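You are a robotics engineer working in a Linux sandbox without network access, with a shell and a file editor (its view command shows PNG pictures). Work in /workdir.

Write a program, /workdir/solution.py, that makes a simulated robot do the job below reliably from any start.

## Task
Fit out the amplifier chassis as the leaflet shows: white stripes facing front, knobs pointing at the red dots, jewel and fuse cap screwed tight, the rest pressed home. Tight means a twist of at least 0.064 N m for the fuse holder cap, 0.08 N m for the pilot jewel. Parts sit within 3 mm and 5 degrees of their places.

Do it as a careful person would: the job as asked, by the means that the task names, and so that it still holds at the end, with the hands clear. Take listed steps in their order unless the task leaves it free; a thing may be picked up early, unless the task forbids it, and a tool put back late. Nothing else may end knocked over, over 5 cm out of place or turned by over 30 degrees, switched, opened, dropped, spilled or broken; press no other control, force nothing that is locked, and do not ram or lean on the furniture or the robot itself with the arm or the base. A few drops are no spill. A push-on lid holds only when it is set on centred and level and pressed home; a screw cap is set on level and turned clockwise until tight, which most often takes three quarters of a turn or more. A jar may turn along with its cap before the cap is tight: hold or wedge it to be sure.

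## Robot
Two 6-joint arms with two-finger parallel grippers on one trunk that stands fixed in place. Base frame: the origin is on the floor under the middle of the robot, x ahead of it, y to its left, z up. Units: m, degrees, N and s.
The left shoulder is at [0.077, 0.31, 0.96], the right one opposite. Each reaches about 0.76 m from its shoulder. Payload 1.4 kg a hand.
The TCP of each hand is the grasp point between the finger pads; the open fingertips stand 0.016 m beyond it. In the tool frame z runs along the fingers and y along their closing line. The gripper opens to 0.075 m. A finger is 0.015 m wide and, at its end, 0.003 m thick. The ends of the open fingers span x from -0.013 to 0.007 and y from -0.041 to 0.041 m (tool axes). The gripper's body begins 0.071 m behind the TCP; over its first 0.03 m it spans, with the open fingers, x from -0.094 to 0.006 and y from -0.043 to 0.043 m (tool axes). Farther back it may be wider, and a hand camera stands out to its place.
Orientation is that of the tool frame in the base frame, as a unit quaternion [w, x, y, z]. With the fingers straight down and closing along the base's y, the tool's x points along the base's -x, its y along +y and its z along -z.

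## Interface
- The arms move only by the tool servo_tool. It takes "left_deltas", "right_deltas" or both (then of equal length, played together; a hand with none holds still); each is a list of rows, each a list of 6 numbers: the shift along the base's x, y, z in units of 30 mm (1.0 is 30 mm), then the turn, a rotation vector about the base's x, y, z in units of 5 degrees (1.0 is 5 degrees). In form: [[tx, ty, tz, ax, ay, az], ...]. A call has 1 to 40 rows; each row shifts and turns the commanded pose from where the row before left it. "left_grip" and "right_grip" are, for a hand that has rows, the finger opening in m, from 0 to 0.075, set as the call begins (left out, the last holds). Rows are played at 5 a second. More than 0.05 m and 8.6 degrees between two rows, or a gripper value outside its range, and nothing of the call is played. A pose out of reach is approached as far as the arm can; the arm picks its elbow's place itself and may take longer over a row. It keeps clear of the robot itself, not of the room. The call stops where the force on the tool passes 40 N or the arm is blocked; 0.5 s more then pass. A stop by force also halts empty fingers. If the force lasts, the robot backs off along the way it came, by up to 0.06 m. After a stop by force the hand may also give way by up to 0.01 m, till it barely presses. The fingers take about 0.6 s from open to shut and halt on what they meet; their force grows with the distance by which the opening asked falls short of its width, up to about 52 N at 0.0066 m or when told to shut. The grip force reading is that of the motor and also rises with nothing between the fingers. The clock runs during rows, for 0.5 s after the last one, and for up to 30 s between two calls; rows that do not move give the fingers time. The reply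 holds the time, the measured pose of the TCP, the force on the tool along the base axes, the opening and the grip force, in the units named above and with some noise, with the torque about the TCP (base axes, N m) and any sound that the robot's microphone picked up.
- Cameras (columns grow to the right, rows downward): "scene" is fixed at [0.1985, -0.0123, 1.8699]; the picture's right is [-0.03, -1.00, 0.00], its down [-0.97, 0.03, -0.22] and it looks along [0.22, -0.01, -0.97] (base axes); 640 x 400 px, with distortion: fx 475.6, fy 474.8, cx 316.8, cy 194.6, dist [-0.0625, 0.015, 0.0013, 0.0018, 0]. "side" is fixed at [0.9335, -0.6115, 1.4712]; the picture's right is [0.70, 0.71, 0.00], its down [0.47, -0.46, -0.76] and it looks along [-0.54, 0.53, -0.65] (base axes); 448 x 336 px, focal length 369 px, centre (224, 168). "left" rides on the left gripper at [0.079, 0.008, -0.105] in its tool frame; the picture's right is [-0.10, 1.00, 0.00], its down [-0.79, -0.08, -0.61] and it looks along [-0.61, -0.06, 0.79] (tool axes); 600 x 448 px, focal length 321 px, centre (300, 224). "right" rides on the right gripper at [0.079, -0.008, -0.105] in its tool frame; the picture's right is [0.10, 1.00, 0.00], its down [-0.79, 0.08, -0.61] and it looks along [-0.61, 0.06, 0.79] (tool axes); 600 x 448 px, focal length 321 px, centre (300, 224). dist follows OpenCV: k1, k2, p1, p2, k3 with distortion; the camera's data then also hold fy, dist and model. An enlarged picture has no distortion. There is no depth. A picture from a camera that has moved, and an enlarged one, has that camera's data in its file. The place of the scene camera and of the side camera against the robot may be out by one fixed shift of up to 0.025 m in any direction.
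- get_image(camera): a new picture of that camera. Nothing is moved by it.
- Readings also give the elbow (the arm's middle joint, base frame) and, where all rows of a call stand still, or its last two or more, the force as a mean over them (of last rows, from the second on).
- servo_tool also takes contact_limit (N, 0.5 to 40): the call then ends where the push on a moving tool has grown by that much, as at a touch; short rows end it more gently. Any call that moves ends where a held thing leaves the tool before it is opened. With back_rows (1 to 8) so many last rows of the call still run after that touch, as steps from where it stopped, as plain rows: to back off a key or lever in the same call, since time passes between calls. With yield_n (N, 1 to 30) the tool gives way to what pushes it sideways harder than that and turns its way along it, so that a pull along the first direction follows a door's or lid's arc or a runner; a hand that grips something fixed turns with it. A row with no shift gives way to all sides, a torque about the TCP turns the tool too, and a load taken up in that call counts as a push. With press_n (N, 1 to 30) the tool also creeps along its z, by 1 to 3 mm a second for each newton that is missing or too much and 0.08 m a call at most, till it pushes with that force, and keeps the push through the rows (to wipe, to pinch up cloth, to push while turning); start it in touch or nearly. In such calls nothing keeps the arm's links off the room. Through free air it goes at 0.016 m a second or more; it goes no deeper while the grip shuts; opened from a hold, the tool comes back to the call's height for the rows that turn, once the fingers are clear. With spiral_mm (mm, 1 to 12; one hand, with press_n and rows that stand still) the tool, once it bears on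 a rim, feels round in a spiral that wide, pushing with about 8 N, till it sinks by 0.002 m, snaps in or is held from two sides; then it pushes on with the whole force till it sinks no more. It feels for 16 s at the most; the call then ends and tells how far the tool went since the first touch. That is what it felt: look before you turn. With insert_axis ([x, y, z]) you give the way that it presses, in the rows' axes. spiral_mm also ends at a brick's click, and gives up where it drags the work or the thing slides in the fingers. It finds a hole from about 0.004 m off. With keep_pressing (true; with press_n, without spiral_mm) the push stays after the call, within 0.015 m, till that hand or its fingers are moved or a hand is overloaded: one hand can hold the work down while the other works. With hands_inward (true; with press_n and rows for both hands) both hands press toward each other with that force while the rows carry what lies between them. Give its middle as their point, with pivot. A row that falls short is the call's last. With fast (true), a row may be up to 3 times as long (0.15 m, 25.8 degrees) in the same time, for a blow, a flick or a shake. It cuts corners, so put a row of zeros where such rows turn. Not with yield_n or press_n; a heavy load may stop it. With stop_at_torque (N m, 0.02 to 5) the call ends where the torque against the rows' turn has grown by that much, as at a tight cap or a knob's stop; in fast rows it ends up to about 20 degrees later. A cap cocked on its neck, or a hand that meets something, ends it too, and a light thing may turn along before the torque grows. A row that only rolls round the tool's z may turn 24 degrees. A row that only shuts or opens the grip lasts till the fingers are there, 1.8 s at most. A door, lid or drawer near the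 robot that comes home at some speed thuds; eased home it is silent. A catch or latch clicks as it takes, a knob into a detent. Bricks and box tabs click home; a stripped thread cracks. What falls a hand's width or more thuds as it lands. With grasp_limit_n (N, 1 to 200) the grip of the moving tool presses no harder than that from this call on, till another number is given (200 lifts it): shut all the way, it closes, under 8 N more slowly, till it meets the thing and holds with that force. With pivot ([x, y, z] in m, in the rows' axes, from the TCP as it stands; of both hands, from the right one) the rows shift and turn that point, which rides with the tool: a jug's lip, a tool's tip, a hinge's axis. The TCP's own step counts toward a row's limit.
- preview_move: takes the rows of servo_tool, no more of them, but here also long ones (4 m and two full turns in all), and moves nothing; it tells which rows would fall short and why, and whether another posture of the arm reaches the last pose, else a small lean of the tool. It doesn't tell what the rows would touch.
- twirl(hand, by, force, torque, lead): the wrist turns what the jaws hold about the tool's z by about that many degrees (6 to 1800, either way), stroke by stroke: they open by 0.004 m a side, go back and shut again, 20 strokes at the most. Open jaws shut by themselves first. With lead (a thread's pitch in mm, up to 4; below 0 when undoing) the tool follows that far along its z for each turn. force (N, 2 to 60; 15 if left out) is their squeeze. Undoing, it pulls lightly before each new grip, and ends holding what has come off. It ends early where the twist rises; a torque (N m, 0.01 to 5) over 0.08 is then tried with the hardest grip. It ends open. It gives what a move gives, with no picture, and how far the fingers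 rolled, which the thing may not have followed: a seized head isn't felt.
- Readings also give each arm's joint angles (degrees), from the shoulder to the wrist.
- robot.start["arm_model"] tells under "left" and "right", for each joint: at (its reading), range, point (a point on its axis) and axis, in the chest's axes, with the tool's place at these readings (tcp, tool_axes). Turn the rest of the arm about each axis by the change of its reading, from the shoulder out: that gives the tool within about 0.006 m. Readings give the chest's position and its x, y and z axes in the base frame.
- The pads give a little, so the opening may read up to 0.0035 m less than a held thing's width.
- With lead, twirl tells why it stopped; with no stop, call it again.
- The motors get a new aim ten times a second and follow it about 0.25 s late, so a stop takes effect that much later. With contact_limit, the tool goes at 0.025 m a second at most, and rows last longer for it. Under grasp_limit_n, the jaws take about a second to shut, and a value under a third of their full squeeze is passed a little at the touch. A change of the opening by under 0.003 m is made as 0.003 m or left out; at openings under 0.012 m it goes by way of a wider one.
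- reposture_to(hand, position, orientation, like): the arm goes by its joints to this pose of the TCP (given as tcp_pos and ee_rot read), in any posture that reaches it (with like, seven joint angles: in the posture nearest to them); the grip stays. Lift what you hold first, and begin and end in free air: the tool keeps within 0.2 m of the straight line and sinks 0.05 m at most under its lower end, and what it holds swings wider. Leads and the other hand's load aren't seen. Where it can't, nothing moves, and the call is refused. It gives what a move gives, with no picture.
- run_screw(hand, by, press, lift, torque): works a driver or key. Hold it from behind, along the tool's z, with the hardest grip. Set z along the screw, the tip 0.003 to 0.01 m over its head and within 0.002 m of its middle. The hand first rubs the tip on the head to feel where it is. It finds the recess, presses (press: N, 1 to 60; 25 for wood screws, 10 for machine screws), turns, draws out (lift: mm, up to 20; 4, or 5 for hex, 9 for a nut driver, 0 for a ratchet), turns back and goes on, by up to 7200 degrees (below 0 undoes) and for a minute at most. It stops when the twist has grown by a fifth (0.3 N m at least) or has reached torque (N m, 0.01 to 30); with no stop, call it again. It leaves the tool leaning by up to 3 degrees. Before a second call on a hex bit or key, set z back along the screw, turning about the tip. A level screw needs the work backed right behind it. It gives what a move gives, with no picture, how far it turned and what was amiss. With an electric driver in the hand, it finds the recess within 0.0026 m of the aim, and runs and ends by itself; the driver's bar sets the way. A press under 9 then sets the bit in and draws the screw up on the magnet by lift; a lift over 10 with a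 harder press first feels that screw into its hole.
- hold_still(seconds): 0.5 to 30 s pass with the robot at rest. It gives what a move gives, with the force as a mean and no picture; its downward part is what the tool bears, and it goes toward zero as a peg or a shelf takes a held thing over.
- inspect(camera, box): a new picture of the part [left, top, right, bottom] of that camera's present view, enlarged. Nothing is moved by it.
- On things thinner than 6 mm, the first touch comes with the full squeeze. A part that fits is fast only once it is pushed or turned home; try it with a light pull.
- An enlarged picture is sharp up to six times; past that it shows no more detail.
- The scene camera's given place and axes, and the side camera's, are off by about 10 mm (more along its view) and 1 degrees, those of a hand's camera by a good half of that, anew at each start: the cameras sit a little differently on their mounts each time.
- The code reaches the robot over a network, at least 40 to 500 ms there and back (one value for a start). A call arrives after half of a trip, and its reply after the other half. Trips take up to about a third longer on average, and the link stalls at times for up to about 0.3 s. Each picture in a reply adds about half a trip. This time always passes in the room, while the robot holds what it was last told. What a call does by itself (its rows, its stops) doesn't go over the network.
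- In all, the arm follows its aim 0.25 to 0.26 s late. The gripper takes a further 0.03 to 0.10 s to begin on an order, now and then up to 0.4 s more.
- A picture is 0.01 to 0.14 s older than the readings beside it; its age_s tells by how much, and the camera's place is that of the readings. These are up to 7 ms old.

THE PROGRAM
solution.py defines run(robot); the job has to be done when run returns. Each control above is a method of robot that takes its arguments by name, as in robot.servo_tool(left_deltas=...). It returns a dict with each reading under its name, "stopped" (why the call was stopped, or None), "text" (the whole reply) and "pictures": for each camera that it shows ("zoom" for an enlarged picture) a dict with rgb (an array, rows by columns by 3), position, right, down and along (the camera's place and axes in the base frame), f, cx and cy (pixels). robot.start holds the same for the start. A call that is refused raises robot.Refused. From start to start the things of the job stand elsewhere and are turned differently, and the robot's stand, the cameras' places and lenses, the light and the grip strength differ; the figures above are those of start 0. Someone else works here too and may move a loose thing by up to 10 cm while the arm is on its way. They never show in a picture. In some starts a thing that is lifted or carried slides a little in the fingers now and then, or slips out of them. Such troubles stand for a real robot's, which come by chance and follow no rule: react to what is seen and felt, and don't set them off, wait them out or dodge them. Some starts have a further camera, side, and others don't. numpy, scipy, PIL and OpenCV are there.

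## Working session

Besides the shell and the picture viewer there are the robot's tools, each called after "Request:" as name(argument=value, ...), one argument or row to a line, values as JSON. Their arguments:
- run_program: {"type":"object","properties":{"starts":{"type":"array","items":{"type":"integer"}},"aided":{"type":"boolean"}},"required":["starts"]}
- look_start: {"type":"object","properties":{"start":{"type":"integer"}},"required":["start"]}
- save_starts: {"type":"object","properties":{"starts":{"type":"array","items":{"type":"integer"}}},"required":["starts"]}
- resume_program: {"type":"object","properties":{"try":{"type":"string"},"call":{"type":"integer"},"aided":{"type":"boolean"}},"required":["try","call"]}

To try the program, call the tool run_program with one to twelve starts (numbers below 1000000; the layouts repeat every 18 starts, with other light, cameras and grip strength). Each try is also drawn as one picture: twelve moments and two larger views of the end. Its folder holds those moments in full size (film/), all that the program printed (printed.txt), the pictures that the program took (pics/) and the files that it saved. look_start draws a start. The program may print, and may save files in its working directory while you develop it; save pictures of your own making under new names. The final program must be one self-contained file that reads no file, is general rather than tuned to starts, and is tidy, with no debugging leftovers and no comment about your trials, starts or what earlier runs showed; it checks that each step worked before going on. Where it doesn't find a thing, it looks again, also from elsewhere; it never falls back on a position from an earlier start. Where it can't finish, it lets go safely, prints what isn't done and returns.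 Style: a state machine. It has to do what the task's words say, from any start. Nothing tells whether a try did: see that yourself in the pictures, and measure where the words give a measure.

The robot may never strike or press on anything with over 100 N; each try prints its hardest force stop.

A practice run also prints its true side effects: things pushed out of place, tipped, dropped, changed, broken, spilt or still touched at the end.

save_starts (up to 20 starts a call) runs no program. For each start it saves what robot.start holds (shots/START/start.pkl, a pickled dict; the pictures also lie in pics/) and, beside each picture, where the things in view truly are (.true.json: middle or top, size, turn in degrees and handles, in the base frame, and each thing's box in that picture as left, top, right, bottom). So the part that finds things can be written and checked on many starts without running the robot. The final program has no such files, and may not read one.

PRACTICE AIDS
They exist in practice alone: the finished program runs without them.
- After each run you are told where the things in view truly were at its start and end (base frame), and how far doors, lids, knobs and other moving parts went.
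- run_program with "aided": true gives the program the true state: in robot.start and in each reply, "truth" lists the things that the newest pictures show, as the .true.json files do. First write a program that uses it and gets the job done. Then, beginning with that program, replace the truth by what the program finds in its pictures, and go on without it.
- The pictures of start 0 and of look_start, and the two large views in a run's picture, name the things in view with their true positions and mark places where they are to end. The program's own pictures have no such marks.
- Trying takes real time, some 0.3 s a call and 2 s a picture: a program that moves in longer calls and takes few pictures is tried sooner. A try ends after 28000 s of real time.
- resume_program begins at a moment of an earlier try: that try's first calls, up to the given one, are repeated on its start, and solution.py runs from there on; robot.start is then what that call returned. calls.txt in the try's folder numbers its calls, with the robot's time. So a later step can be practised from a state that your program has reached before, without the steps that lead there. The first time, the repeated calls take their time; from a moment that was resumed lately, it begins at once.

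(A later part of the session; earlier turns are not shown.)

Request:
run_program(
  starts=[124,125,126,127,128,129,130,131,132,133,134,135],
  aided=true,
)

```text
start 124: the program ran to its end; ended at 2283 s after 1162 calls; force stops 0; side effects: none; picture: runs/038_start124/film.png
truly, at the start (base frame, m): mains fuse middle [0.463, -0.195, 0.761], turned -90.0 degrees; rectifier tube middle [0.576, 0.489, 0.758], turned 22.0 degrees; power tube middle [0.707, 0.327, 0.755], turned 37.0 degrees; power tube middle [0.499, 0.308, 0.791], turned -90.0 degrees; preamp tube middle [0.439, 0.468, 0.75], turned 71.0 degrees; preamp tube middle [0.382, 0.468, 0.75], turned 55.0 degrees; preamp tube middle [0.409, 0.293, 0.779], turned -90.0 degrees; tube shield middle [0.682, -0.266, 0.754], turned 114.0 degrees; tube shield middle [0.593, -0.222, 0.77], turned 4.0 degrees; tube shield middle [0.579, -0.333, 0.769], turned 130.0 degrees; can capacitor middle [0.499, 0.398, 0.786], turned -90.0 degrees; pilot bulb middle [0.463, -0.275, 0.76], turned -90.0 degrees; fuse holder cap middle [0.403, -0.215, 0.766], turned -90.0 degrees; pilot jewel middle [0.403, -0.3, 0.772], turned -90.0 degrees; pointer knob middle [0.525, -0.195, 0.765], turned -90.0 degrees; pointer knob middle [0.525, -0.255, 0.765], turned -90.0 degrees
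truly, at the end (base frame, m): rectifier tube middle [0.645, 0.1, 0.854], turned -91.0 degrees; power tube middle [0.645, -0.024, 0.844], turned -90.0 degrees; power tube middle [0.645, 0.038, 0.844], turned -91.0 degrees; preamp tube middle [0.583, -0.056, 0.829], turned -116.0 degrees; preamp tube middle [0.583, 0.007, 0.829], turned 165.0 degrees; preamp tube middle [0.583, 0.07, 0.829], turned -170.0 degrees; tube shield middle [0.583, -0.056, 0.83], turned 175.0 degrees; tube shield middle [0.583, 0.07, 0.83], turned 169.0 degrees; tube shield middle [0.583, 0.007, 0.83], turned -174.0 degrees; can capacitor middle [0.574, 0.175, 0.84], turned -90.0 degrees; pilot bulb middle [0.523, 0.125, 0.812], turned -6.0 degrees; fuse holder cap middle [0.517, 0.2, 0.812], turned -36.0 degrees; pilot jewel middle [0.523, 0.125, 0.818], turned 5.0 degrees; pointer knob middle [0.525, -0.086, 0.81], turned -91.0 degrees; pointer knob middle [0.525, 0.038, 0.81], turned -90.0 degrees; pointer knob middle [0.525, -0.024, 0.81], turned -91.0 degrees
The chassis is fitted out.

start 125: the program ran to its end; ended at 1979 s after 1259 calls; force stops 0; side effects: none; picture: runs/038_start125/film.png
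truly, at the start (base frame, m): rectifier tube middle [0.6, 0.386, 0.758], turned -25.0 degrees; power tube middle [0.666, 0.196, 0.756], turned 80.0 degrees; power tube middle [0.503, 0.21, 0.791], turned -90.0 degrees; preamp tube middle [0.496, 0.363, 0.75], turned 166.0 degrees; preamp tube middle [0.332, 0.187, 0.75], turned 168.0 degrees; preamp tube middle [0.375, 0.372, 0.75], turned 93.0 degrees; tube shield middle [0.678, -0.265, 0.754], turned -140.0 degrees; tube shield middle [0.572, -0.326, 0.77], turned -96.0 degrees; tube shield middle [0.384, -0.559, 0.754], turned -108.0 degrees; can capacitor middle [0.503, 0.3, 0.786], turned -90.0 degrees; fuse holder cap middle [0.382, -0.312, 0.766], turned 124.0 degrees; pilot jewel middle [0.395, -0.397, 0.772], turned -94.0 degrees; pointer knob middle [0.524, -0.3, 0.765], turned -94.0 degrees; pointer knob middle [0.52, -0.36, 0.765], turned -94.0 degrees; pointer knob middle [0.516, -0.42, 0.765], turned -94.0 degrees; tube board middle [0.488, 0.255, 0.749], turned -90.0 degrees
truly, at the end (base frame, m): rectifier tube middle [0.645, 0.0, 0.854], turned -89.0 degrees; power tube middle [0.645, -0.124, 0.844], turned -90.0 degrees; power tube middle [0.645, -0.062, 0.844], turned -92.0 degrees; preamp tube middle [0.583, -0.156, 0.829], turned -124.0 degrees; preamp tube middle [0.583, -0.03, 0.829], turned 162.0 degrees; preamp tube middle [0.583, -0.093, 0.829], turned -85.0 degrees; tube shield middle [0.583, -0.156, 0.83], turned -175.0 degrees; tube shield middle [0.583, -0.093, 0.83], turned 49.0 degrees; tube shield middle [0.583, -0.03, 0.83], turned 36.0 degrees; can capacitor middle [0.573, 0.075, 0.839], turned -90.0 degrees; fuse holder cap middle [0.517, 0.1, 0.812], turned 119.0 degrees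; pilot jewel middle [0.523, 0.025, 0.818], turned 0.0 degrees; pointer knob middle [0.525, -0.062, 0.81], turned -91.0 degrees; pointer knob middle [0.525, -0.124, 0.81], turned -91.0 degrees; pointer knob middle [0.525, -0.186, 0.81], turned -90.0 degrees
The chassis is fitted out.

start 126: the program ran to its end; ended at 1867 s after 1170 calls; force stops 0; side effects: none; picture: runs/038_start126/film.png
truly, at the start (base frame, m): mains fuse middle [0.463, -0.195, 0.761], turned -90.0 degrees; rectifier tube middle [0.415, 0.473, 0.758], turned -171.0 degrees; power tube middle [0.681, 0.33, 0.755], turned -14.0 degrees; power tube middle [0.503, 0.31, 0.791], turned -90.0 degrees; preamp tube middle [0.413, 0.415, 0.779], turned -90.0 degrees; preamp tube middle [0.339, 0.452, 0.75], turned 62.0 degrees; preamp tube middle [0.636, 0.457, 0.75], turned 100.0 degrees; tube shield middle [0.597, -0.23, 0.77], turned -65.0 degrees; tube shield middle [0.695, -0.286, 0.754], turned 127.0 degrees; tube shield middle [0.472, -0.409, 0.754], turned 22.0 degrees; can capacitor middle [0.503, 0.4, 0.786], turned -90.0 degrees; pilot bulb middle [0.463, -0.275, 0.76], turned -90.0 degrees; fuse holder cap middle [0.388, -0.233, 0.766], turned 76.0 degrees; pilot jewel middle [0.403, -0.3, 0.772], turned -90.0 degrees; pointer knob middle [0.525, -0.195, 0.765], turned -90.0 degrees; pointer knob middle [0.525, -0.255, 0.765], turned -90.0 degrees
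truly, at the end (base frame, m): rectifier tube middle [0.645, 0.1, 0.854], turned -90.0 degrees; power tube middle [0.645, -0.024, 0.844], turned -90.0 degrees; power tube middle [0.645, 0.038, 0.844], turned -90.0 degrees; preamp tube middle [0.583, 0.07, 0.829], turned -82.0 degrees; preamp tube middle [0.583, 0.007, 0.829], turned 170.0 degrees; preamp tube middle [0.583, -0.056, 0.829], turned -141.0 degrees; tube shield middle [0.583, 0.07, 0.83], turned 120.0 degrees; tube shield middle [0.583, -0.056, 0.83], turned 141.0 degrees; tube shield middle [0.583, 0.007, 0.83], turned -73.0 degrees; can capacitor middle [0.573, 0.175, 0.839], turned -89.0 degrees; fuse holder cap middle [0.517, 0.2, 0.812], turned 129.0 degrees; pilot jewel middle [0.523, 0.125, 0.818], turned -105.0 degrees; pointer knob middle [0.525, -0.086, 0.81], turned -91.0 degrees; pointer knob middle [0.525, -0.024, 0.81], turned -91.0 degrees; pointer knob middle [0.525, 0.038, 0.81], turned -91.0 degrees
The chassis is fitted out.

start 127: the program ran to its end; ended at 1788 s after 1218 calls; force stops 0; side effects: none; picture: runs/038_start127/film.png
truly, at the start (base frame, m): mains fuse middle [0.463, -0.245, 0.761], turned -90.0 degrees; rectifier tube middle [0.611, 0.492, 0.759], turned -83.0 degrees; power tube middle [0.687, 0.291, 0.755], turned 169.0 degrees; power tube middle [0.503, 0.26, 0.791], turned -90.0 degrees; preamp tube middle [0.336, 0.335, 0.75], turned -102.0 degrees; preamp tube middle [0.486, 0.441, 0.75], turned 138.0 degrees; preamp tube middle [0.442, 0.44, 0.75], turned 171.0 degrees; tube shield middle [0.685, -0.276, 0.754], turned -159.0 degrees; tube shield middle [0.615, -0.224, 0.769], turned 2.0 degrees; tube shield middle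 [0.582, -0.418, 0.754], turned 9.0 degrees; can capacitor middle [0.503, 0.35, 0.786], turned -90.0 degrees; pilot bulb middle [0.463, -0.325, 0.76], turned -90.0 degrees; fuse holder cap middle [0.422, -0.263, 0.766], turned -90.0 degrees; pilot jewel middle [0.406, -0.334, 0.767], turned 64.0 degrees; pointer knob middle [0.525, -0.245, 0.765], turned -90.0 degrees; pointer knob middle [0.525, -0.305, 0.765], turned -90.0 degrees
truly, at the end (base frame, m): rectifier tube middle [0.645, 0.05, 0.854], turned -92.0 degrees; power tube middle [0.645, -0.074, 0.844], turned -84.0 degrees; power tube middle [0.645, -0.012, 0.844], turned -90.0 degrees; preamp tube middle [0.583, -0.043, 0.829], turned 151.0 degrees; preamp tube middle [0.583, -0.106, 0.829], turned 143.0 degrees; preamp tube middle [0.583, 0.02, 0.829], turned -171.0 degrees; tube shield middle [0.583, -0.043, 0.83], turned 180.0 degrees; tube shield middle [0.583, 0.02, 0.83], turned 154.0 degrees; tube shield middle [0.583, -0.106, 0.83], turned 148.0 degrees; can capacitor middle [0.573, 0.125, 0.839], turned -92.0 degrees; pilot bulb middle [0.523, 0.075, 0.812], turned -32.0 degrees; fuse holder cap middle [0.517, 0.15, 0.812], turned -6.0 degrees; pilot jewel middle [0.523, 0.075, 0.818], turned -121.0 degrees; pointer knob middle [0.525, -0.074, 0.81], turned -91.0 degrees; pointer knob middle [0.525, -0.012, 0.81], turned -91.0 degrees; pointer knob middle [0.525, -0.136, 0.81], turned -91.0 degrees
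Not done: power tube

start 128: the program ran to its end; ended at 3012 s after 1751 calls; force stops 0; side effects: none; picture: runs/038_start128/film.png
truly, at the start (base frame, m): rectifier tube middle [0.561, 0.368, 0.794], turned 51.0 degrees; power tube middle [0.672, 0.161, 0.755], turned -107.0 degrees; power tube middle [0.503, 0.21, 0.791], turned -90.0 degrees; preamp tube middle [0.427, 0.388, 0.75], turned 134.0 degrees; preamp tube middle [0.488, 0.373, 0.75], turned -176.0 degrees; preamp tube middle [0.638, 0.373, 0.75], turned 11.0 degrees; tube shield middle [0.685, -0.347, 0.753], turned -1.0 degrees; tube shield middle [0.629, -0.366, 0.765], turned -38.0 degrees; tube shield middle [0.542, -0.525, 0.754], turned 45.0 degrees; can capacitor middle [0.503, 0.3, 0.786], turned -90.0 degrees; pilot bulb middle [0.453, -0.376, 0.76], turned -94.0 degrees; fuse holder cap middle [0.397, -0.312, 0.766], turned -94.0 degrees; pilot jewel middle [0.389, -0.412, 0.767], turned 118.0 degrees; pointer knob middle [0.521, -0.3, 0.765], turned -94.0 degrees; pointer knob middle [0.517, -0.36, 0.765], turned -94.0 degrees; pointer knob middle [0.513, -0.42, 0.765], turned -94.0 degrees
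truly, at the end (base frame, m): rectifier tube middle [0.645, 0.0, 0.854], turned -91.0 degrees; power tube middle [0.645, -0.124, 0.844], turned -89.0 degrees; power tube middle [0.645, -0.062, 0.844], turned -91.0 degrees; preamp tube middle [0.583, -0.03, 0.829], turned 161.0 degrees; preamp tube middle [0.583, -0.156, 0.829], turned -146.0 degrees; preamp tube middle [0.583, -0.093, 0.829], turned -35.0 degrees; tube shield middle [0.583, -0.156, 0.83], turned 135.0 degrees; tube shield middle [0.583, -0.093, 0.83], turned -144.0 degrees; tube shield middle [0.583, -0.03, 0.83], turned 165.0 degrees; can capacitor middle [0.573, 0.075, 0.839], turned -92.0 degrees; fuse holder cap middle [0.517, 0.1, 0.812], turned -110.0 degrees; pilot jewel middle [0.523, 0.025, 0.818], turned -151.0 degrees; pointer knob middle [0.525, -0.062, 0.81], turned -91.0 degrees; pointer knob middle [0.411, -0.204, 0.748], turned 12.0 degrees; pointer knob middle [0.525, -0.124, 0.81], turned -91.0 degrees
Not done: pointer knob

start 129: the program ran to its end; ended at 2038 s after 1153 calls; force stops 0; side effects: none; picture: runs/038_start129/film.png
truly, at the start (base frame, m): mains fuse middle [0.463, -0.095, 0.761], turned -90.0 degrees; rectifier tube middle [0.512, 0.578, 0.758], turned 173.0 degrees; power tube middle [0.694, 0.427, 0.755], turned -90.0 degrees; power tube middle [0.503, 0.41, 0.791], turned -90.0 degrees; preamp tube middle [0.336, 0.547, 0.75], turned -123.0 degrees; preamp tube middle [0.413, 0.455, 0.779], turned -90.0 degrees; preamp tube middle [0.339, 0.383, 0.75], turned -90.0 degrees; tube shield middle [0.62, -0.046, 0.753], turned 93.0 degrees; tube shield middle [0.605, -0.133, 0.769], turned 90.0 degrees; tube shield middle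 [0.635, -0.215, 0.769], turned -59.0 degrees; can capacitor middle [0.503, 0.5, 0.786], turned -90.0 degrees; pilot bulb middle [0.463, -0.175, 0.76], turned -90.0 degrees; fuse holder cap middle [0.387, -0.115, 0.766], turned -67.0 degrees; pilot jewel middle [0.405, -0.185, 0.767], turned -107.0 degrees; pointer knob middle [0.525, -0.095, 0.765], turned -90.0 degrees; pointer knob middle [0.525, -0.155, 0.765], turned -90.0 degrees
truly, at the end (base frame, m): rectifier tube middle [0.645, 0.2, 0.854], turned -90.0 degrees; power tube middle [0.645, 0.076, 0.844], turned -91.0 degrees; power tube middle [0.645, 0.138, 0.844], turned -89.0 degrees; preamp tube middle [0.583, 0.107, 0.829], turned -129.0 degrees; preamp tube middle [0.583, 0.17, 0.829], turned -80.0 degrees; preamp tube middle [0.583, 0.044, 0.829], turned -158.0 degrees; tube shield middle [0.375, -0.002, 0.754], turned 148.0 degrees; tube shield middle [0.583, 0.17, 0.83], turned -125.0 degrees; tube shield middle [0.583, 0.107, 0.83], turned 147.0 degrees; can capacitor middle [0.503, 0.5, 0.786], turned -90.0 degrees; fuse holder cap middle [0.397, -0.119, 0.766], turned -91.0 degrees; pilot jewel middle [0.405, -0.185, 0.768], turned -108.0 degrees; pointer knob middle [0.525, -0.095, 0.765], turned -90.0 degrees; pointer knob middle [0.525, -0.155, 0.765], turned -90.0 degrees; pointer knob middle [0.525, -0.215, 0.765], turned -90.0 degrees
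Not done: tube shield, pilot bulb, mains fuse, can capacitor, pilot jewel, fuse holder cap, pointer knob, pointer knob, pointer knob

start 130: the program ran to its end; ended at 2255 s after 1282 calls; force stops 0; side effects: none; picture: runs/038_start130/film.png
truly, at the start (base frame, m): mains fuse middle [0.463, -0.195, 0.761], turned -90.0 degrees; rectifier tube middle [0.583, 0.4, 0.801], turned -90.0 degrees; power tube middle [0.68, 0.327, 0.755], turned 169.0 degrees; power tube middle [0.503, 0.31, 0.791], turned -90.0 degrees; preamp tube middle [0.356, 0.486, 0.75], turned 130.0 degrees; preamp tube middle [0.412, 0.468, 0.75], turned 61.0 degrees; preamp tube middle [0.643, 0.446, 0.75], turned -1.0 degrees; tube shield middle [0.677, -0.228, 0.754], turned 63.0 degrees; tube shield middle [0.596, -0.167, 0.769], turned -131.0 degrees; tube shield middle [0.346, -0.366, 0.754], turned -178.0 degrees; can capacitor middle [0.503, 0.4, 0.786], turned -90.0 degrees; pilot bulb middle [0.463, -0.275, 0.76], turned -90.0 degrees; fuse holder cap middle [0.403, -0.215, 0.766], turned -90.0 degrees; pilot jewel middle [0.403, -0.3, 0.772], turned -90.0 degrees; pointer knob middle [0.525, -0.195, 0.765], turned -90.0 degrees; pointer knob middle [0.525, -0.255, 0.765], turned -90.0 degrees
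truly, at the end (base frame, m): rectifier tube middle [0.645, 0.1, 0.854], turned -90.0 degrees; power tube middle [0.645, -0.024, 0.844], turned -91.0 degrees; power tube middle [0.645, 0.038, 0.844], turned -90.0 degrees; preamp tube middle [0.583, 0.07, 0.829], turned 161.0 degrees; preamp tube middle [0.583, 0.007, 0.829], turned 138.0 degrees; preamp tube middle [0.583, -0.056, 0.829], turned 171.0 degrees; tube shield middle [0.583, -0.056, 0.83], turned -150.0 degrees; tube shield middle [0.583, 0.007, 0.83], turned 114.0 degrees; tube shield middle [0.583, 0.07, 0.83], turned 171.0 degrees; can capacitor middle [0.573, 0.175, 0.839], turned -90.0 degrees; fuse holder cap middle [0.517, 0.2, 0.812], turned -36.0 degrees; pilot jewel middle [0.523, 0.125, 0.818], turned -104.0 degrees; pointer knob middle [0.525, -0.086, 0.81], turned -91.0 degrees; pointer knob middle [0.525, -0.024, 0.81], turned -91.0 degrees; pointer knob middle [0.525, 0.038, 0.81], turned -91.0 degrees
The chassis is fitted out.

start 131: the program ran to its end; ended at 1903 s after 1180 calls; force stops 0; side effects: none; picture: runs/038_start131/film.png
truly, at the start (base frame, m): mains fuse middle [0.463, -0.195, 0.761], turned -90.0 degrees; rectifier tube middle [0.583, 0.4, 0.801], turned -90.0 degrees; power tube middle [0.583, 0.31, 0.791], turned -90.0 degrees; power tube middle [0.503, 0.31, 0.791], turned -90.0 degrees; preamp tube middle [0.575, 0.479, 0.75], turned 130.0 degrees; preamp tube middle [0.332, 0.346, 0.75], turned -91.0 degrees; preamp tube middle [0.447, 0.478, 0.75], turned 139.0 degrees; tube shield middle [0.652, -0.201, 0.762], turned 74.0 degrees; tube shield middle [0.585, -0.228, 0.77], turned -68.0 degrees; tube shield middle [0.601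, -0.384, 0.754], turned 1.0 degrees; can capacitor middle [0.503, 0.4, 0.786], turned -90.0 degrees; pilot bulb middle [0.463, -0.275, 0.76], turned -90.0 degrees; fuse holder cap middle [0.422, -0.205, 0.766], turned 18.0 degrees; pilot jewel middle [0.403, -0.3, 0.772], turned -90.0 degrees; pointer knob middle [0.525, -0.195, 0.765], turned -90.0 degrees; pointer knob middle [0.513, -0.262, 0.765], turned 127.0 degrees
truly, at the end (base frame, m): rectifier tube middle [0.645, 0.1, 0.854], turned -91.0 degrees; power tube middle [0.645, -0.024, 0.844], turned -90.0 degrees; power tube middle [0.645, 0.038, 0.844], turned -88.0 degrees; preamp tube middle [0.583, -0.056, 0.829], turned 154.0 degrees; preamp tube middle [0.583, 0.07, 0.829], turned 173.0 degrees; preamp tube middle [0.583, 0.007, 0.829], turned -74.0 degrees; tube shield middle [0.583, 0.07, 0.83], turned -119.0 degrees; tube shield middle [0.583, 0.007, 0.83], turned 134.0 degrees; tube shield middle [0.583, -0.056, 0.83], turned 147.0 degrees; can capacitor middle [0.573, 0.175, 0.839], turned -89.0 degrees; pilot bulb middle [0.523, 0.125, 0.812], turned -8.0 degrees; fuse holder cap middle [0.517, 0.2, 0.812], turned 62.0 degrees; pilot jewel middle [0.523, 0.125, 0.818], turned 13.0 degrees; pointer knob middle [0.525, -0.024, 0.81], turned -90.0 degrees; pointer knob middle [0.525, -0.086, 0.81], turned -90.0 degrees; pointer knob middle [0.525, 0.038, 0.81], turned -90.0 degrees
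The chassis is fitted out.

start 132: the program ran to its end; ended at 1994 s after 1325 calls; force stops 0; side effects: none; picture: runs/038_start132/film.png
truly, at the start (base frame, m): mains fuse middle [0.463, -0.145, 0.761], turned -90.0 degrees; rectifier tube middle [0.585, 0.529, 0.758], turned 179.0 degrees; power tube middle [0.682, 0.386, 0.755], turned 87.0 degrees; power tube middle [0.489, 0.357, 0.791], turned -91.0 degrees; preamp tube middle [0.398, 0.511, 0.75], turned -4.0 degrees; preamp tube middle [0.482, 0.516, 0.75], turned 147.0 degrees; preamp tube middle [0.32, 0.346, 0.75], turned 162.0 degrees; tube shield middle [0.636, -0.146, 0.766], turned -1.0 degrees; tube shield middle [0.585, -0.219, 0.77], turned -141.0 degrees; tube shield middle [0.499, -0.32, 0.754], turned 178.0 degrees; can capacitor middle [0.491, 0.447, 0.786], turned -91.0 degrees; pilot bulb middle [0.463, -0.225, 0.76], turned -90.0 degrees; fuse holder cap middle [0.403, -0.165, 0.766], turned -90.0 degrees; pilot jewel middle [0.403, -0.25, 0.772], turned -90.0 degrees; pointer knob middle [0.529, -0.158, 0.765], turned -31.0 degrees; pointer knob middle [0.525, -0.205, 0.765], turned -90.0 degrees
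truly, at the end (base frame, m): rectifier tube middle [0.645, 0.15, 0.854], turned -91.0 degrees; power tube middle [0.645, 0.026, 0.844], turned -90.0 degrees; power tube middle [0.645, 0.088, 0.844], turned -90.0 degrees; preamp tube middle [0.583, -0.006, 0.829], turned -153.0 degrees; preamp tube middle [0.583, 0.057, 0.829], turned 152.0 degrees; preamp tube middle [0.583, 0.12, 0.829], turned -159.0 degrees; tube shield middle [0.583, -0.006, 0.83], turned 94.0 degrees; tube shield middle [0.583, 0.12, 0.83], turned 112.0 degrees; tube shield middle [0.583, 0.057, 0.83], turned 163.0 degrees; can capacitor middle [0.573, 0.225, 0.839], turned -90.0 degrees; fuse holder cap middle [0.517, 0.25, 0.812], turned -46.0 degrees; pilot jewel middle [0.523, 0.175, 0.818], turned -45.0 degrees; pointer knob middle [0.525, -0.036, 0.81], turned -91.0 degrees; pointer knob middle [0.525, 0.026, 0.81], turned -91.0 degrees; pointer knob middle [0.525, 0.088, 0.81], turned -90.0 degrees
The chassis is fitted out.

start 133: the program ran to its end; ended at 2033 s after 1147 calls; force stops 0; side effects: none; picture: runs/038_start133/film.png
truly, at the start (base frame, m): mains fuse middle [0.446, -0.205, 0.761], turned -88.0 degrees; rectifier tube middle [0.547, 0.485, 0.758], turned 176.0 degrees; power tube middle [0.674, 0.332, 0.755], turned 146.0 degrees; power tube middle [0.486, 0.305, 0.791], turned -88.0 degrees; preamp tube middle [0.4, 0.483, 0.75], turned 27.0 degrees; preamp tube middle [0.395, 0.347, 0.779], turned -88.0 degrees; preamp tube middle [0.397, 0.287, 0.779], turned -88.0 degrees; tube shield middle [0.668, -0.202, 0.753], turned 171.0 degrees; tube shield middle [0.626, -0.176, 0.763], turned 63.0 degrees; tube shield middle [0.557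, -0.452, 0.754], turned -57.0 degrees; can capacitor middle [0.483, 0.395, 0.786], turned -88.0 degrees; pilot bulb middle [0.45, -0.285, 0.76], turned -88.0 degrees; fuse holder cap middle [0.398, -0.213, 0.766], turned 160.0 degrees; pilot jewel middle [0.391, -0.312, 0.772], turned -88.0 degrees; pointer knob middle [0.509, -0.202, 0.765], turned -88.0 degrees; pointer knob middle [0.496, -0.249, 0.765], turned 60.0 degrees
truly, at the end (base frame, m): rectifier tube middle [0.645, 0.1, 0.854], turned -91.0 degrees; power tube middle [0.645, -0.024, 0.844], turned -91.0 degrees; power tube middle [0.645, 0.038, 0.844], turned -89.0 degrees; preamp tube middle [0.583, -0.056, 0.829], turned 179.0 degrees; preamp tube middle [0.583, 0.007, 0.829], turned -70.0 degrees; preamp tube middle [0.583, 0.07, 0.829], turned -39.0 degrees; tube shield middle [0.583, -0.056, 0.83], turned -168.0 degrees; tube shield middle [0.583, 0.007, 0.83], turned 52.0 degrees; tube shield middle [0.583, 0.07, 0.83], turned -96.0 degrees; can capacitor middle [0.573, 0.175, 0.839], turned -89.0 degrees; fuse holder cap middle [0.517, 0.2, 0.812], turned -144.0 degrees; pilot jewel middle [0.523, 0.125, 0.818], turned 18.0 degrees; pointer knob middle [0.525, -0.024, 0.81], turned -90.0 degrees; pointer knob middle [0.525, -0.086, 0.81], turned -89.0 degrees; pointer knob middle [0.525, 0.038, 0.81], turned -90.0 degrees
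The chassis is fitted out.

start 134: the program ran to its end; ended at 1860 s after 1167 calls; force stops 0; side effects: none; picture: runs/038_start134/film.png
truly, at the start (base frame, m): mains fuse middle [0.463, -0.192, 0.761], turned -90.0 degrees; rectifier tube middle [0.583, 0.4, 0.801], turned -90.0 degrees; power tube middle [0.669, 0.333, 0.755], turned -36.0 degrees; power tube middle [0.503, 0.31, 0.791], turned -90.0 degrees; preamp tube middle [0.591, 0.485, 0.75], turned 127.0 degrees; preamp tube middle [0.373, 0.465, 0.75], turned 104.0 degrees; preamp tube middle [0.538, 0.488, 0.75], turned -162.0 degrees; tube shield middle [0.62, -0.206, 0.769], turned 129.0 degrees; tube shield middle [0.675, -0.247, 0.754], turned 23.0 degrees; tube shield middle [0.515, -0.412, 0.754], turned 60.0 degrees; can capacitor middle [0.503, 0.4, 0.786], turned -90.0 degrees; pilot bulb middle [0.462, -0.272, 0.76], turned -90.0 degrees; fuse holder cap middle [0.402, -0.212, 0.766], turned -90.0 degrees; pilot jewel middle [0.402, -0.297, 0.772], turned -90.0 degrees; pointer knob middle [0.525, -0.193, 0.765], turned -90.0 degrees; pointer knob middle [0.525, -0.253, 0.765], turned -90.0 degrees
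truly, at the end (base frame, m): rectifier tube middle [0.645, 0.1, 0.854], turned -90.0 degrees; power tube middle [0.645, -0.024, 0.844], turned -91.0 degrees; power tube middle [0.645, 0.038, 0.844], turned -89.0 degrees; preamp tube middle [0.583, -0.056, 0.829], turned -173.0 degrees; preamp tube middle [0.583, 0.07, 0.829], turned 175.0 degrees; preamp tube middle [0.583, 0.007, 0.829], turned -150.0 degrees; tube shield middle [0.583, 0.07, 0.83], turned -176.0 degrees; tube shield middle [0.583, -0.056, 0.83], turned -177.0 degrees; tube shield middle [0.583, 0.007, 0.83], turned 106.0 degrees; can capacitor middle [0.573, 0.175, 0.839], turned -88.0 degrees; fuse holder cap middle [0.517, 0.2, 0.812], turned -38.0 degrees; pilot jewel middle [0.523, 0.125, 0.818], turned -92.0 degrees; pointer knob middle [0.525, -0.086, 0.81], turned -91.0 degrees; pointer knob middle [0.525, -0.024, 0.81], turned -91.0 degrees; pointer knob middle [0.525, 0.038, 0.81], turned -91.0 degrees
The chassis is fitted out.

start 135: the program ran to its end; ended at 1719 s after 1175 calls; force stops 0; side effects: none; picture: runs/038_start135/film.png
truly, at the start (base frame, m): mains fuse middle [0.463, -0.245, 0.761], turned -90.0 degrees; rectifier tube middle [0.531, 0.471, 0.758], turned 164.0 degrees; power tube middle [0.656, 0.306, 0.756], turned 114.0 degrees; power tube middle [0.503, 0.26, 0.791], turned -90.0 degrees; preamp tube middle [0.543, 0.408, 0.75], turned 88.0 degrees; preamp tube middle [0.377, 0.435, 0.75], turned 26.0 degrees; preamp tube middle [0.586, 0.43, 0.75], turned 94.0 degrees; tube shield middle [0.673, -0.212, 0.754], turned -174.0 degrees; tube shield middle [0.67, -0.302, 0.754], turned -115.0 degrees; tube shield middle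 [0.368, -0.431, 0.754], turned -56.0 degrees; can capacitor middle [0.503, 0.35, 0.786], turned -90.0 degrees; pilot bulb middle [0.463, -0.325, 0.76], turned -90.0 degrees; fuse holder cap middle [0.42, -0.248, 0.766], turned 5.0 degrees; pilot jewel middle [0.427, -0.333, 0.767], turned -45.0 degrees; pointer knob middle [0.525, -0.245, 0.765], turned -90.0 degrees; pointer knob middle [0.525, -0.305, 0.765], turned -90.0 degrees
truly, at the end (base frame, m): rectifier tube middle [0.645, 0.05, 0.854], turned -90.0 degrees; power tube middle [0.645, -0.074, 0.844], turned -91.0 degrees; power tube middle [0.645, -0.012, 0.844], turned -90.0 degrees; preamp tube middle [0.583, -0.106, 0.829], turned -144.0 degrees; preamp tube middle [0.583, 0.02, 0.829], turned 169.0 degrees; preamp tube middle [0.583, -0.043, 0.829], turned -166.0 degrees; tube shield middle [0.583, -0.106, 0.83], turned -86.0 degrees; tube shield middle [0.583, -0.043, 0.83], turned 156.0 degrees; tube shield middle [0.583, 0.02, 0.83], turned 174.0 degrees; can capacitor middle [0.572, 0.125, 0.84], turned -88.0 degrees; fuse holder cap middle [0.517, 0.15, 0.812], turned 69.0 degrees; pilot jewel middle [0.523, 0.075, 0.818], turned -117.0 degrees; pointer knob middle [0.525, -0.074, 0.81], turned -90.0 degrees; pointer knob middle [0.525, -0.012, 0.81], turned -90.0 degrees; pointer knob middle [0.525, -0.136, 0.81], turned -90.0 degrees
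The chassis is fitted out.
```

```bash
cd /workdir/runs; for d in 038_*; do echo "$d: $(grep -c '>>>.*snap' $d/trace.txt) snaps, ??? $(grep -c '???' $d/trace.txt)"; grep '^!!' $d/trace.txt | cut -c1-150 | head -14; done
```

```text
038_start124: 14 snaps, ??? 0
038_start125: 14 snaps, ??? 0
!! Stopped stopped in row 4 (left hand): the arm was blocked; the commanded pose is now the measured one #109 
!! Trouble no place to look from #636 
038_start126: 14 snaps, ??? 0
038_start127: 14 snaps, ??? 0
!! Trouble the part can't go in as it is held #913 
038_start128: 13 snaps, ??? 0
!! Trouble something is in the hand's way #593 
!! Trouble the fingers missed the part #1288 
!! Trouble the fingers missed the part #1322 
038_start129: 8 snaps, ??? 0
!! Trouble the fingers missed the part #931 
038_start130: 14 snaps, ??? 0
038_start131: 14 snaps, ??? 0
038_start132: 14 snaps, ??? 0
!! Trouble the fingers missed the part #259 
038_start133: 14 snaps, ??? 0
038_start134: 14 snaps, ??? 0
038_start135: 14 snaps, ??? 0
```

```bash
cd /workdir/runs; cat ../dev/log.py; grep -n '^==' 038_start127/trace.txt | head -40 | cut -c1-100
```

```text
import pickle, time, os, re
np.set_printoptions(precision=4,suppress=True,linewidth=170)
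_T=open('trace.txt','w'); _R=open('records.pkl','wb'); ROBOT=None
def trace(*a):
    print(*a,file=_T,flush=True)
class Logged:
    def __init__(s,r): s._r=r; s.start=r.start; s.Refused=r.Refused; s.n=0; s.t=0; s.truth=r.start.get('truth'); s.known={}; s.job=None
    def __getattr__(s,name):
        def f(**k):
            r=getattr(s._r,name)(**k); s.n+=1; s.t=r.get('t',s.t)
            if name=='inspect':
                s.truth=r.get('truth'); s.known[id(r['pictures']['zoom']['rgb'])]=s.n
            if 'out of reach' in r['text']: trace('   ??? #',s.n,[l for l in r['text'].splitlines() if 'out of reach' in l])
            if 'heard' in r['text']: trace('   >>> #',s.n,[l for l in r['text'].splitlines() if 'heard' in l])
            return r
        return f
def truths():
    yc=round(-ROBOT.job.arms[0].model.base[1,3]/.05+6)*.05
    return [dict(t,p=np.array(t['centre'])-(.585,yc,.798)) for t in ROBOT.truth or []]
def record(name,kind,guess,match,pictures,**more):
    near=None; text=f'  {name} {kind.name}'
    if match:
        m=kind.middle(match.pose); text+=f' {(m/MM).round(1)} ax {match.pose[:3,2].round(2)} e{match.edges:.2f} c{match.colours:.2f} s{match.share:.2f}'
        if guess is not None: text+=f' moved {((m-kind.middle(guess))/MM).round(1)} {length(gap(guess,match.pose)[3:])/DEG:.0f}d'
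        ts=[t for t in truths() if t['name']==kind.name]
        if ts:
            near=min(ts,key=lambda t:length(t['p']-m)); text+=f' ERR {((m-near["p"])/MM).round(1)} tilt {np.degrees(np.arccos(match.pose[2,2])):.0f}/{near["tilt"]} yaw {near["yaw"]}'
    else: text+=' none'
    trace(text)
    pics=[]
    for p in pictures:
        if not hasattr(p,'tag'):
            p.tag=ROBOT.known.get(id(p.view.rgb)) if p.view.rgb.shape[1]<=640 else None
            if p.tag is None: p.tag=f'map{ROBOT.n}.jpg'; cv2.imwrite(p.tag,p.view.rgb[...,::-1],[1,92])
        pics.append(dict(tag=p.tag,focal=p.view.focal,centre=p.view.centre,pose=p.view.pose,white=p.white,balls=p.balls))
    if 'solids' in more: more['solids']=[(s.pose,s.half,s.radius) for s in more['solids']]
    pickle.dump(dict(name=name,kind=kind.name,n=ROBOT.n,guess=guess,match=match and vars(match),pics=pics,truth=near,truths=truths(),**more),_R); _R.flush()
START=int(re.findall(r'start(\d+)',os.getcwd())[-1])
def run(robot):
    global ROBOT
    ROBOT=Logged(robot); job=ROBOT.job=Job(ROBOT)
    only=ONLY.get(START)
    if only is not None: job.bench.sockets=[job.bench.sockets[i] for i in only]
    try: job.run()
    except Exception:
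        import traceback; trace(traceback.format_exc()); print(traceback.format_exc()[-400:])
    trace('END',ROBOT.n,ROBOT.t,'cpu',round(time.process_time()))
ONLY={}
1:== calibrate rectifier tube #0 t=0
20:== survey rectifier tube #50 t=80
39:== choose rectifier tube #57 t=80
43:== pick rectifier tube #58 t=80
51:== put_down rectifier tube #66 t=123
57:== survey rectifier tube #74 t=135
61:== choose rectifier tube #83 t=142
65:== pick rectifier tube #84 t=142
73:== seat rectifier tube #92 t=160
84:== inspect rectifier tube #108 t=186
89:== fasten rectifier tube #111 t=188
97:== inspect rectifier tube #124 t=206
102:== fasten rectifier tube #127 t=209
113:== inspect rectifier tube #138 t=222
118:== tick_off rectifier tube #141 t=224
119:== survey power tube #141 t=224
121:== choose power tube #150 t=230
127:== pick power tube #152 t=230
135:== seat power tube #160 t=244
144:== inspect power tube #174 t=267
149:== fasten power tube #177 t=268
157:== inspect power tube #188 t=287
162:== fasten power tube #191 t=290
172:== inspect power tube #200 t=301
177:== tick_off power tube #203 t=303
178:== survey power tube #203 t=303
180:== choose power tube #212 t=310
182:== pick power tube #212 t=310
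190:== put_down power tube #222 t=326
196:== survey power tube #230 t=337
198:== choose power tube #239 t=343
202:== pick power tube #240 t=343
210:== seat power tube #249 t=360
221:== inspect power tube #265 t=387
226:== fasten power tube #268 t=389
234:== inspect power tube #281 t=410
239:== fasten power tube #284 t=412
247:== inspect power tube #295 t=427
252:== fasten power tube #298 t=429
260:== inspect power tube #307 t=442
```

```bash
cd /workdir/runs; sed -n 135,178p 038_start127/trace.txt | cut -c1-200; cat ../src/60_plan.py
```

```text
== seat power tube #160 t=244
  bearings right 10 [ 0.1 -0.   0.3  0.  -0.   0. ]
  held power tube [ 57.5 -11.8  81.6] ax [ 0.03 -0.    1.  ] e0.24 c0.63 s0.99 moved [-2.7  0.2  0.4] 3d ERR [0.5 1.2 0.6] tilt 2/2 yaw -129.0
    approach 13 off [-1.2 -0.7  1.8  0.   0.4 -0.2]
    approach 7 off [-0.2  0.1 -1.  -0.  -0.2  0. ]
    approach 4 off [-0.7  0.7 -2.4  0.1  0.1  0.1]
    rubbed [0. 0.] [-2.2  0.3 -9.8]
  felt [-2.2  0.3  2.7]
  held power tube [ 59.6 -12.6  47.1] ax [0.02 0.01 1.  ] e0.21 c0.63 s0.97 moved [ 0.7 -0.5 -0.1] 0d ERR [-0.4 -0.6  0.1] tilt 1/1 yaw -129.0
== inspect power tube #174 t=267
  bearings left 11 [0. 0. 0. 0. 0. 0.]
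  seated power tube [ 59.4 -12.8  46.9] ax [-0.01 -0.01  1.  ] e0.21 c0.77 s0.99 moved [-0.6 -0.8  0.4] 1d ERR [-0.6 -0.8 -0.1] tilt 1/0 yaw -144.0
  stripe 0.98 at -51.5
  angle -53.3
== fasten power tube #177 t=268
  stroke 53 of 53 right slant 56 [-1. -1. 58.]
    approach 36 off [-1.6  1.1  1.6 -0.2 -0.3  0.1]
    approach 23 off [-0.6 -0.2  0.3  0.  -0.1 -0.2]
    approach 11 off [ 0.1  0.6  1.   0.1 -0.1 -0.1]
    approach 0 off [ 0.5 -0.5  0.4  0.2 -0.1 -0.1]
  grip 27.7 of 28.4 off [ 0.4 -0.8 -0.5  0.   0.3  0.2]
    twist left 0.4
== inspect power tube #188 t=287
  bearings right 11 [ 0.1  0.2 -0.   0.  -0.   0. ]
  seated power tube [ 59.  -12.6  47.5] ax [-0.02 -0.01  1.  ] e0.22 c0.81 s0.99 moved [-1.  -0.6  1.2] 1d ERR [-1.  -0.6  0.5] tilt 1/0 yaw -92.0
  stripe 1.50 at -3.5
  angle -0.5
== fasten power tube #191 t=290
  stroke 1 of 1 right slant 49 [-1. -0. 49.]
    approach 36 off [-1.6  0.9  1.6 -0.1  0.1 -0.2]
    approach 23 off [ 0.4  1.4  0.4  0.  -0.1  0.1]
    approach 11 off [ 0.6 -0.   0.9  0.  -0.2  0.1]
    approach 0 off [ 0.1 -0.1  0.4  0.  -0.1  0.1]
  grip 27.9 of 28.4 off [ 0.5 -0.1  0.3  0.1 -0.3  0.1]
  shove 16 lean [0.1  0.05] give [ 0.1  7.1  4.3 11.3  0.5  0.1] room 14
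   >>> # 198 ['heard: snap']
    pressed z 1.2
== inspect power tube #200 t=301
  bearings right 11 [0. 0. 0. 0. 0. 0.]
  seated power tube [ 58.8 -11.9  46.5] ax [-0.02 -0.    1.  ] e0.21 c0.77 s0.99 moved [-1.2  0.1 -0. ] 1d ERR [-1.2  0.1  0.5] tilt 1/0 yaw -90.0
  stripe 1.54 at -6.5
  angle -0.6
== tick_off power tube #203 t=303
== survey power tube #203 t=303
# ---------------------------------------------------------------------------------------------
# Choosing how to take a part. Costs are rough risks: about 1 for a tight spot, 2 for a put-down.
# ---------------------------------------------------------------------------------------------

PUT_DOWN = 2.0


def spun(pose, step):
    """The pose, turned about its own z in steps all the way round."""
    return pose[..., None, :, :] @ turn(2, np.arange(0, 360, step) * DEG)


def rate(arm, tools, widths, solids, rise=0.0):
    """The cost of bringing the tool to each pose, with its fingers round these widths, and of then raising it."""
    shape, widths = tools.shape[:-2], np.broadcast_to(widths, tools.shape[:-2]).ravel()
    tools = tools.reshape(-1, 4, 4)
    able, room = np.flatnonzero(tools[:, 2, 2] < -.15), np.full(len(tools), np.pi)
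    for before, after in [(shift(z=rise), np.eye(4)), (np.eye(4), shift(z=-STANDOFF)), (np.eye(4), np.eye(4))]:
        q = arm.model.motor_angles(before @ tools[able] @ after, exact=False)
        room[able] = np.minimum(room[able], joint_room(q))
        able, q = able[room[able] > 3 * DEG], q[room[able] > 3 * DEG]
    body = np.concatenate([carry_balls(tools[able], BODY), arm_balls(arm.model.base, q)[:, -2:]], 1)
    backed = carry_balls(tools[able] @ shift(z=-STANDOFF), BODY)
    body = np.minimum(clearance(body, [*solids, arm.beam]), clearance(backed, [arm.beam]))
    able, body = able[body > 3 * MM], body[body > 3 * MM]
    narrow, wide = (clearance(carry_balls(tools[able], finger_balls(widths[able] + margin)), solids, 6 * MM)
                    for margin in (3 * MM, 10 * MM))
    costs = np.full(len(tools), np.inf)
    costs[able] = np.where(narrow > -.5 * MM, (4 * DEG / room[able]) ** 2 + np.exp(1 - body / (4 * MM))
                           + 1.2 * np.exp(-np.abs(narrow) / (1.5 * MM)) + np.clip(.2 - wide / (6 * MM), 0, .8), np.inf)
    return costs.reshape(shape)


@dataclass
class Grasps:
    """Ways to hold a part: poses of the tool in the part's frame, the widths between the fingers and their costs."""
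    tools: np.ndarray
    widths: np.ndarray
    costs: np.ndarray

    @classmethod
    def of(cls, kind):
        rows, depths = [], [(15 * MM, 0), (10 * MM, .1), (6 * MM, .4), (3 * MM, 1.2)]
        holds = [(shift(z=height), width, 0) for height, width in kind.holds]
        if kind is KNOB:
            holds += [(shift(POINTER_MIDDLE, 0, z * MM) @ turn(2, 90 * DEG), POINTER_LENGTH, .8) for z in (9, 12, 15)]
            holds += [(place @ turn(2, np.pi), *rest) for place, *rest in holds]
        for depth, cost in depths + [(1.5 * MM, 1.5), (0, 1.8)] * (kind is FUSE):
            for roll in turn(2, [0, np.pi]):
                reach = roll @ shift(z=depth - FINGERTIP)
                for slant in np.r_[0:70:7, 70:171 if kind is KNOB else 131:10] * DEG:
                    rows += [(place @ turn(1, np.pi - slant) @ reach, width, cost + more) for place, width, more in holds]
                if kind in (PREAMP, SHIELD):
                    by_its_ends = frame([[0, 0, 1], [1, 0, 0], [0, 1, 0]], (0, 0, kind.length / 2))
                    rows.append((by_its_ends @ reach, kind.length, cost + .4))
        tools, widths, costs = map(np.array, zip(*rows))
        fits = clearance(carry_balls(tools, finger_balls(widths + MM)), kind.bulk) > -.2 * MM
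        fits &= clearance(carry_balls(tools, BODY), kind.bulk) > 4 * MM
        return cls(tools[fits], widths[fits], costs[fits])

    def rate(self, arm, poses, solids, rise=0.0):
        """The cost of each grasp (columns) on a part at each pose (rows)."""
        tools = poses[:, None] @ self.tools
        return rate(arm, tools, self.widths, solids, rise) + self.costs + 4 * tools[..., 2, 1] ** 2

    def failure_costs(self, poses, failures):
        """What it costs that a grasp is much like the tool poses that have failed."""
        offs = [invert(failed) @ poses[:, None] @ self.tools for failed in failures]
        return sum(3 * np.exp(-(length(off[..., :3, 3]) / .015) ** 2 - 6 * (2 - np.abs(off[..., 1, 1]) - off[..., 2, 2]))
                   for off in offs)

    def slant_costs(self, scale):
        """What it costs that the fingers don't point along the part, as they should to push it."""
        slants = np.arccos(np.clip(-self.tools[:, 2, 2], -1, 1))
        return np.where(slants < 88 * DEG, (slants / scale) ** 2, np.inf)


def put_downs(kind, solids):
    """Poses in front of the chassis in which a part can be put down, and which of them are alike."""
    spots = shift(*np.array([(x, y, TABLE) for x in (-.21, -.175) for y in np.arange(-.15, .16, .05)]).T)
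    tilts = turn(0, [KNOB_TILT, -KNOB_TILT]) if kind is KNOB else turn(1, [90 * DEG])
    poses = (spun(spots, 30)[:, :, None] @ tilts @ shift(z=-kind.length / 2)).reshape(-1, 4, 4)
    poses, groups = lowered(kind, poses, []), np.arange(len(poses))
    if kind in (*SMALL, SHIELD):
        standing = spun(spots, 20).reshape(-1, 4, 4)
        alike = np.arange(len(standing)) // (1 if kind is KNOB else 18)
        poses, groups = np.concatenate([poses, standing]), np.r_[groups, len(groups) + alike]
    free = clearance(carry_balls(poses, kind.balls), [solid for solid in solids if solid is not TABLE_TOP]) > .015
    return poses[free], groups[free]


def rate_seats(arm, grasps, socket, solids, step=10):
    """The poses in which a part can go into the socket, and their cost with each grasp."""
    seats = spun(socket.pose(socket.free), step)
    costs = grasps.rate(arm, seats, solids, socket.rim - socket.free + .02) + grasps.slant_costs(75 * DEG)
    return seats, costs + np.abs(heading(seats))[:, None] * (1.5 if socket.kind is KNOB else 0)


def rate_picks(arm, grasps, part, bench):
    """The turns of a resting part about its axis that make no difference, and the cost of each grasp at them."""
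    spins = np.eye(4)[None]
    if part.kind is not KNOB:
        spins = spun(turn(2, np.arctan2(-part.pose[2, 1], -part.pose[2, 0])), 10)
    poses = part.pose @ spins
    return spins, grasps.rate(arm, poses, bench.solids(part), LIFT) + grasps.failure_costs(poses, part.failures)


def plan_carry(arms, grasps, parts, socket, bench):
    """How to take one of the parts, the pose to carry it to, and whether that is in the socket.

    Where no one grasp is good at both ends, the pose is a put-down from which the rest is easier.
    """
    solids = bench.solids()
    picks = [[rate_picks(arm, grasps, part, bench) for arm in arms] for part in parts]
    starts = np.array([[costs for _, costs in row] for row in picks])
    seats = [rate_seats(arm, grasps, socket, solids) for arm in arms]
    targets, table = seats[0][0], np.array([costs for _, costs in seats])
    goals = len(targets)
    if (starts.min(2) + table.min(1)).min() > PUT_DOWN + 1:
        stations, groups = put_downs(socket.kind, solids)
        costs = np.array([grasps.rate(arm, stations, solids, LIFT) for arm in arms])
        targets, direct = np.concatenate([targets, stations]), table
        for _ in range(2):
            onward = np.full(groups.max(initial=0) + 1, np.inf)
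            np.minimum.at(onward, groups, (costs + table.min(1)[:, None]).min((0, 2)))
            table = np.concatenate([direct, costs + onward[groups, None] + PUT_DOWN], 1)
    totals = starts + table.min(1)[:, None]
    if not np.isfinite(totals.min()):
        return None
    which, side, spin, grasp = np.unravel_index(np.argmin(totals), totals.shape)
    target, spin = np.argmin(table[side, :, grasp]), picks[which][side][0][spin]
    trace("plan", socket.kind.name, (socket.kind.middle(parts[which].pose) / MM).round(), arms[side].side, "slant", round(np.degrees(np.arccos(-grasps.tools[grasp, 2, 2]))), "tool", (grasps.tools[grasp, :3, 3] / MM).round(), f"roll {(parts[which].pose @ spin @ grasps.tools[grasp])[2, 1]:.2f} start {starts[which, side, :, grasp].min():.2f} total {totals.min():.2f}", "direct" if target < goals else f"via {(socket.kind.middle(targets[target]) / MM).round()} {targets[target, :3, 2].round(1)}")  #DEV
    hold = Hold(arms[side], parts[which], spin @ grasps.tools[grasp], grasps.widths[grasp])
    return hold, targets[target] @ invert(spin), target < goals


def plan_release(hold, socket, solids):
    """The best pose in the socket for a part as it is held, if any; without a socket, the best put-down."""
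    spin = np.eye(4) if hold.part.kind is KNOB else turn(2, np.arctan2(hold.tool[1, 2], hold.tool[0, 2]))
    grasp = Grasps((invert(spin) @ hold.tool)[None], np.array([hold.width]), np.zeros(1))
    if socket:
        poses, costs = rate_seats(hold.arm, grasp, socket, solids, 2)
        costs += 3 * np.abs(heading(poses @ invert(hold.pose @ spin)))[:, None]
    else:
        poses = put_downs(hold.part.kind, solids)[0]
        costs = grasp.rate(hold.arm, poses, solids, LIFT)
    return poses[np.argmin(costs)] @ invert(spin) if np.isfinite(costs).any() else None


def plan_stroke(arms, grasps, part, angle, bench):
    """How to hold a part in its socket to press it and turn it by an angle, and how much of that one stroke does."""
    step, options = 5, []
    poses, solids = spun(part.pose, step), bench.solids(part)
    for arm in arms:
        costs = grasps.rate(arm, poses, solids) + grasps.slant_costs(50 * DEG)
        worst = costs + grasps.failure_costs(poses, part.failures)
        if part.kind is KNOB:
            worst[1:] = np.inf
        for count in range(1 + min(int(np.ceil(abs(angle) / DEG / step)), 36)):
            worst = np.maximum(worst, np.roll(costs, -int(np.sign(angle)) * count, 0))
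            spin, grasp = np.unravel_index(np.argmin(worst), worst.shape)
            done = min(count * step * DEG, abs(angle))
            if np.isfinite(worst.min()) and (done or not angle):
                hold = Hold(arm, part, turn(2, spin * step * DEG) @ grasps.tools[grasp], grasps.widths[grasp])
                strokes = min(abs(angle), 2 * np.pi) / done if done else 0
                options.append((worst.min() + 1.2 * strokes, hold, np.sign(angle) * done))
    if not options:
        raise Trouble("no way to take hold of it in its socket")
    return min(options, key=lambda option: option[0])[1:]


def plan_drag(arms, grasps, part, bench):
    """An arm, the pose of its shut fingers behind a lying part, and the shift that takes that to a better place."""
    kind, solids, options = part.kind, bench.solids(part), []
    leans = (spun(np.eye(4), 15)[:, None] @ turn(1, np.pi - np.arange(0, 50, 8) * DEG)).reshape(-1, 4, 4)
    for axis in unit(part.pose[:3, 2] * (1, 1, 0)) * np.array([[1], [-1]]):
        tips = np.array([kind.middle(part.pose) - axis * (kind.length / 2 + behind) + np.cross(UP, axis) * aside + UP * above
                         for behind in np.arange(8, 27, 6) * MM for aside in np.array([-.6, -.3, 0, .3, .6]) * kind.radius
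                         for above in np.array([-.2, .25]) * kind.radius])
        tools = (shift(*tips.T)[:, None] @ leans @ shift(z=-FINGERTIP)).reshape(-1, 4, 4)
        starts = np.array([rate(arm, tools, 0, bench.solids()) for arm in arms])
        tools, starts = tools[np.isfinite(starts).any(0)], starts[:, np.isfinite(starts).any(0)]
        for way in carry(turn(2, np.array([0, -6, 6]) * DEG), axis) if len(tools) else ():
            costs = starts + 3 * length(way - axis)
            for distance in np.arange(.025, .13, .025):
                pose, pull = shift(*way * distance) @ part.pose, way * (distance + .008)
                if clearance(carry_balls(pose, kind.balls * (1, 1, 1, .6)), solids) < 0 or kind.middle(pose)[0] < -.22:
                    break
                costs = np.maximum(costs, [rate(arm, shift(*pull) @ tools, 0, solids) for arm in arms])
                side, best = np.unravel_index(np.argmin(costs), costs.shape)
                if np.isfinite(costs.min()):
                    afterwards = min(grasps.rate(arm, spun(pose, 10), solids, LIFT).min() for arm in arms)
                    afterwards = min(afterwards, 10 + 30 * kind.middle(pose)[0])
                    options.append((costs.min() + afterwards + 3 * distance, arms[side], tools[best], pull))
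    trace("drag", *[f"{option[0]:.1f}@{(option[3] / MM).round()}" for option in options])  #DEV
    return min(options, key=lambda option: option[0])[1:] if options else None
```

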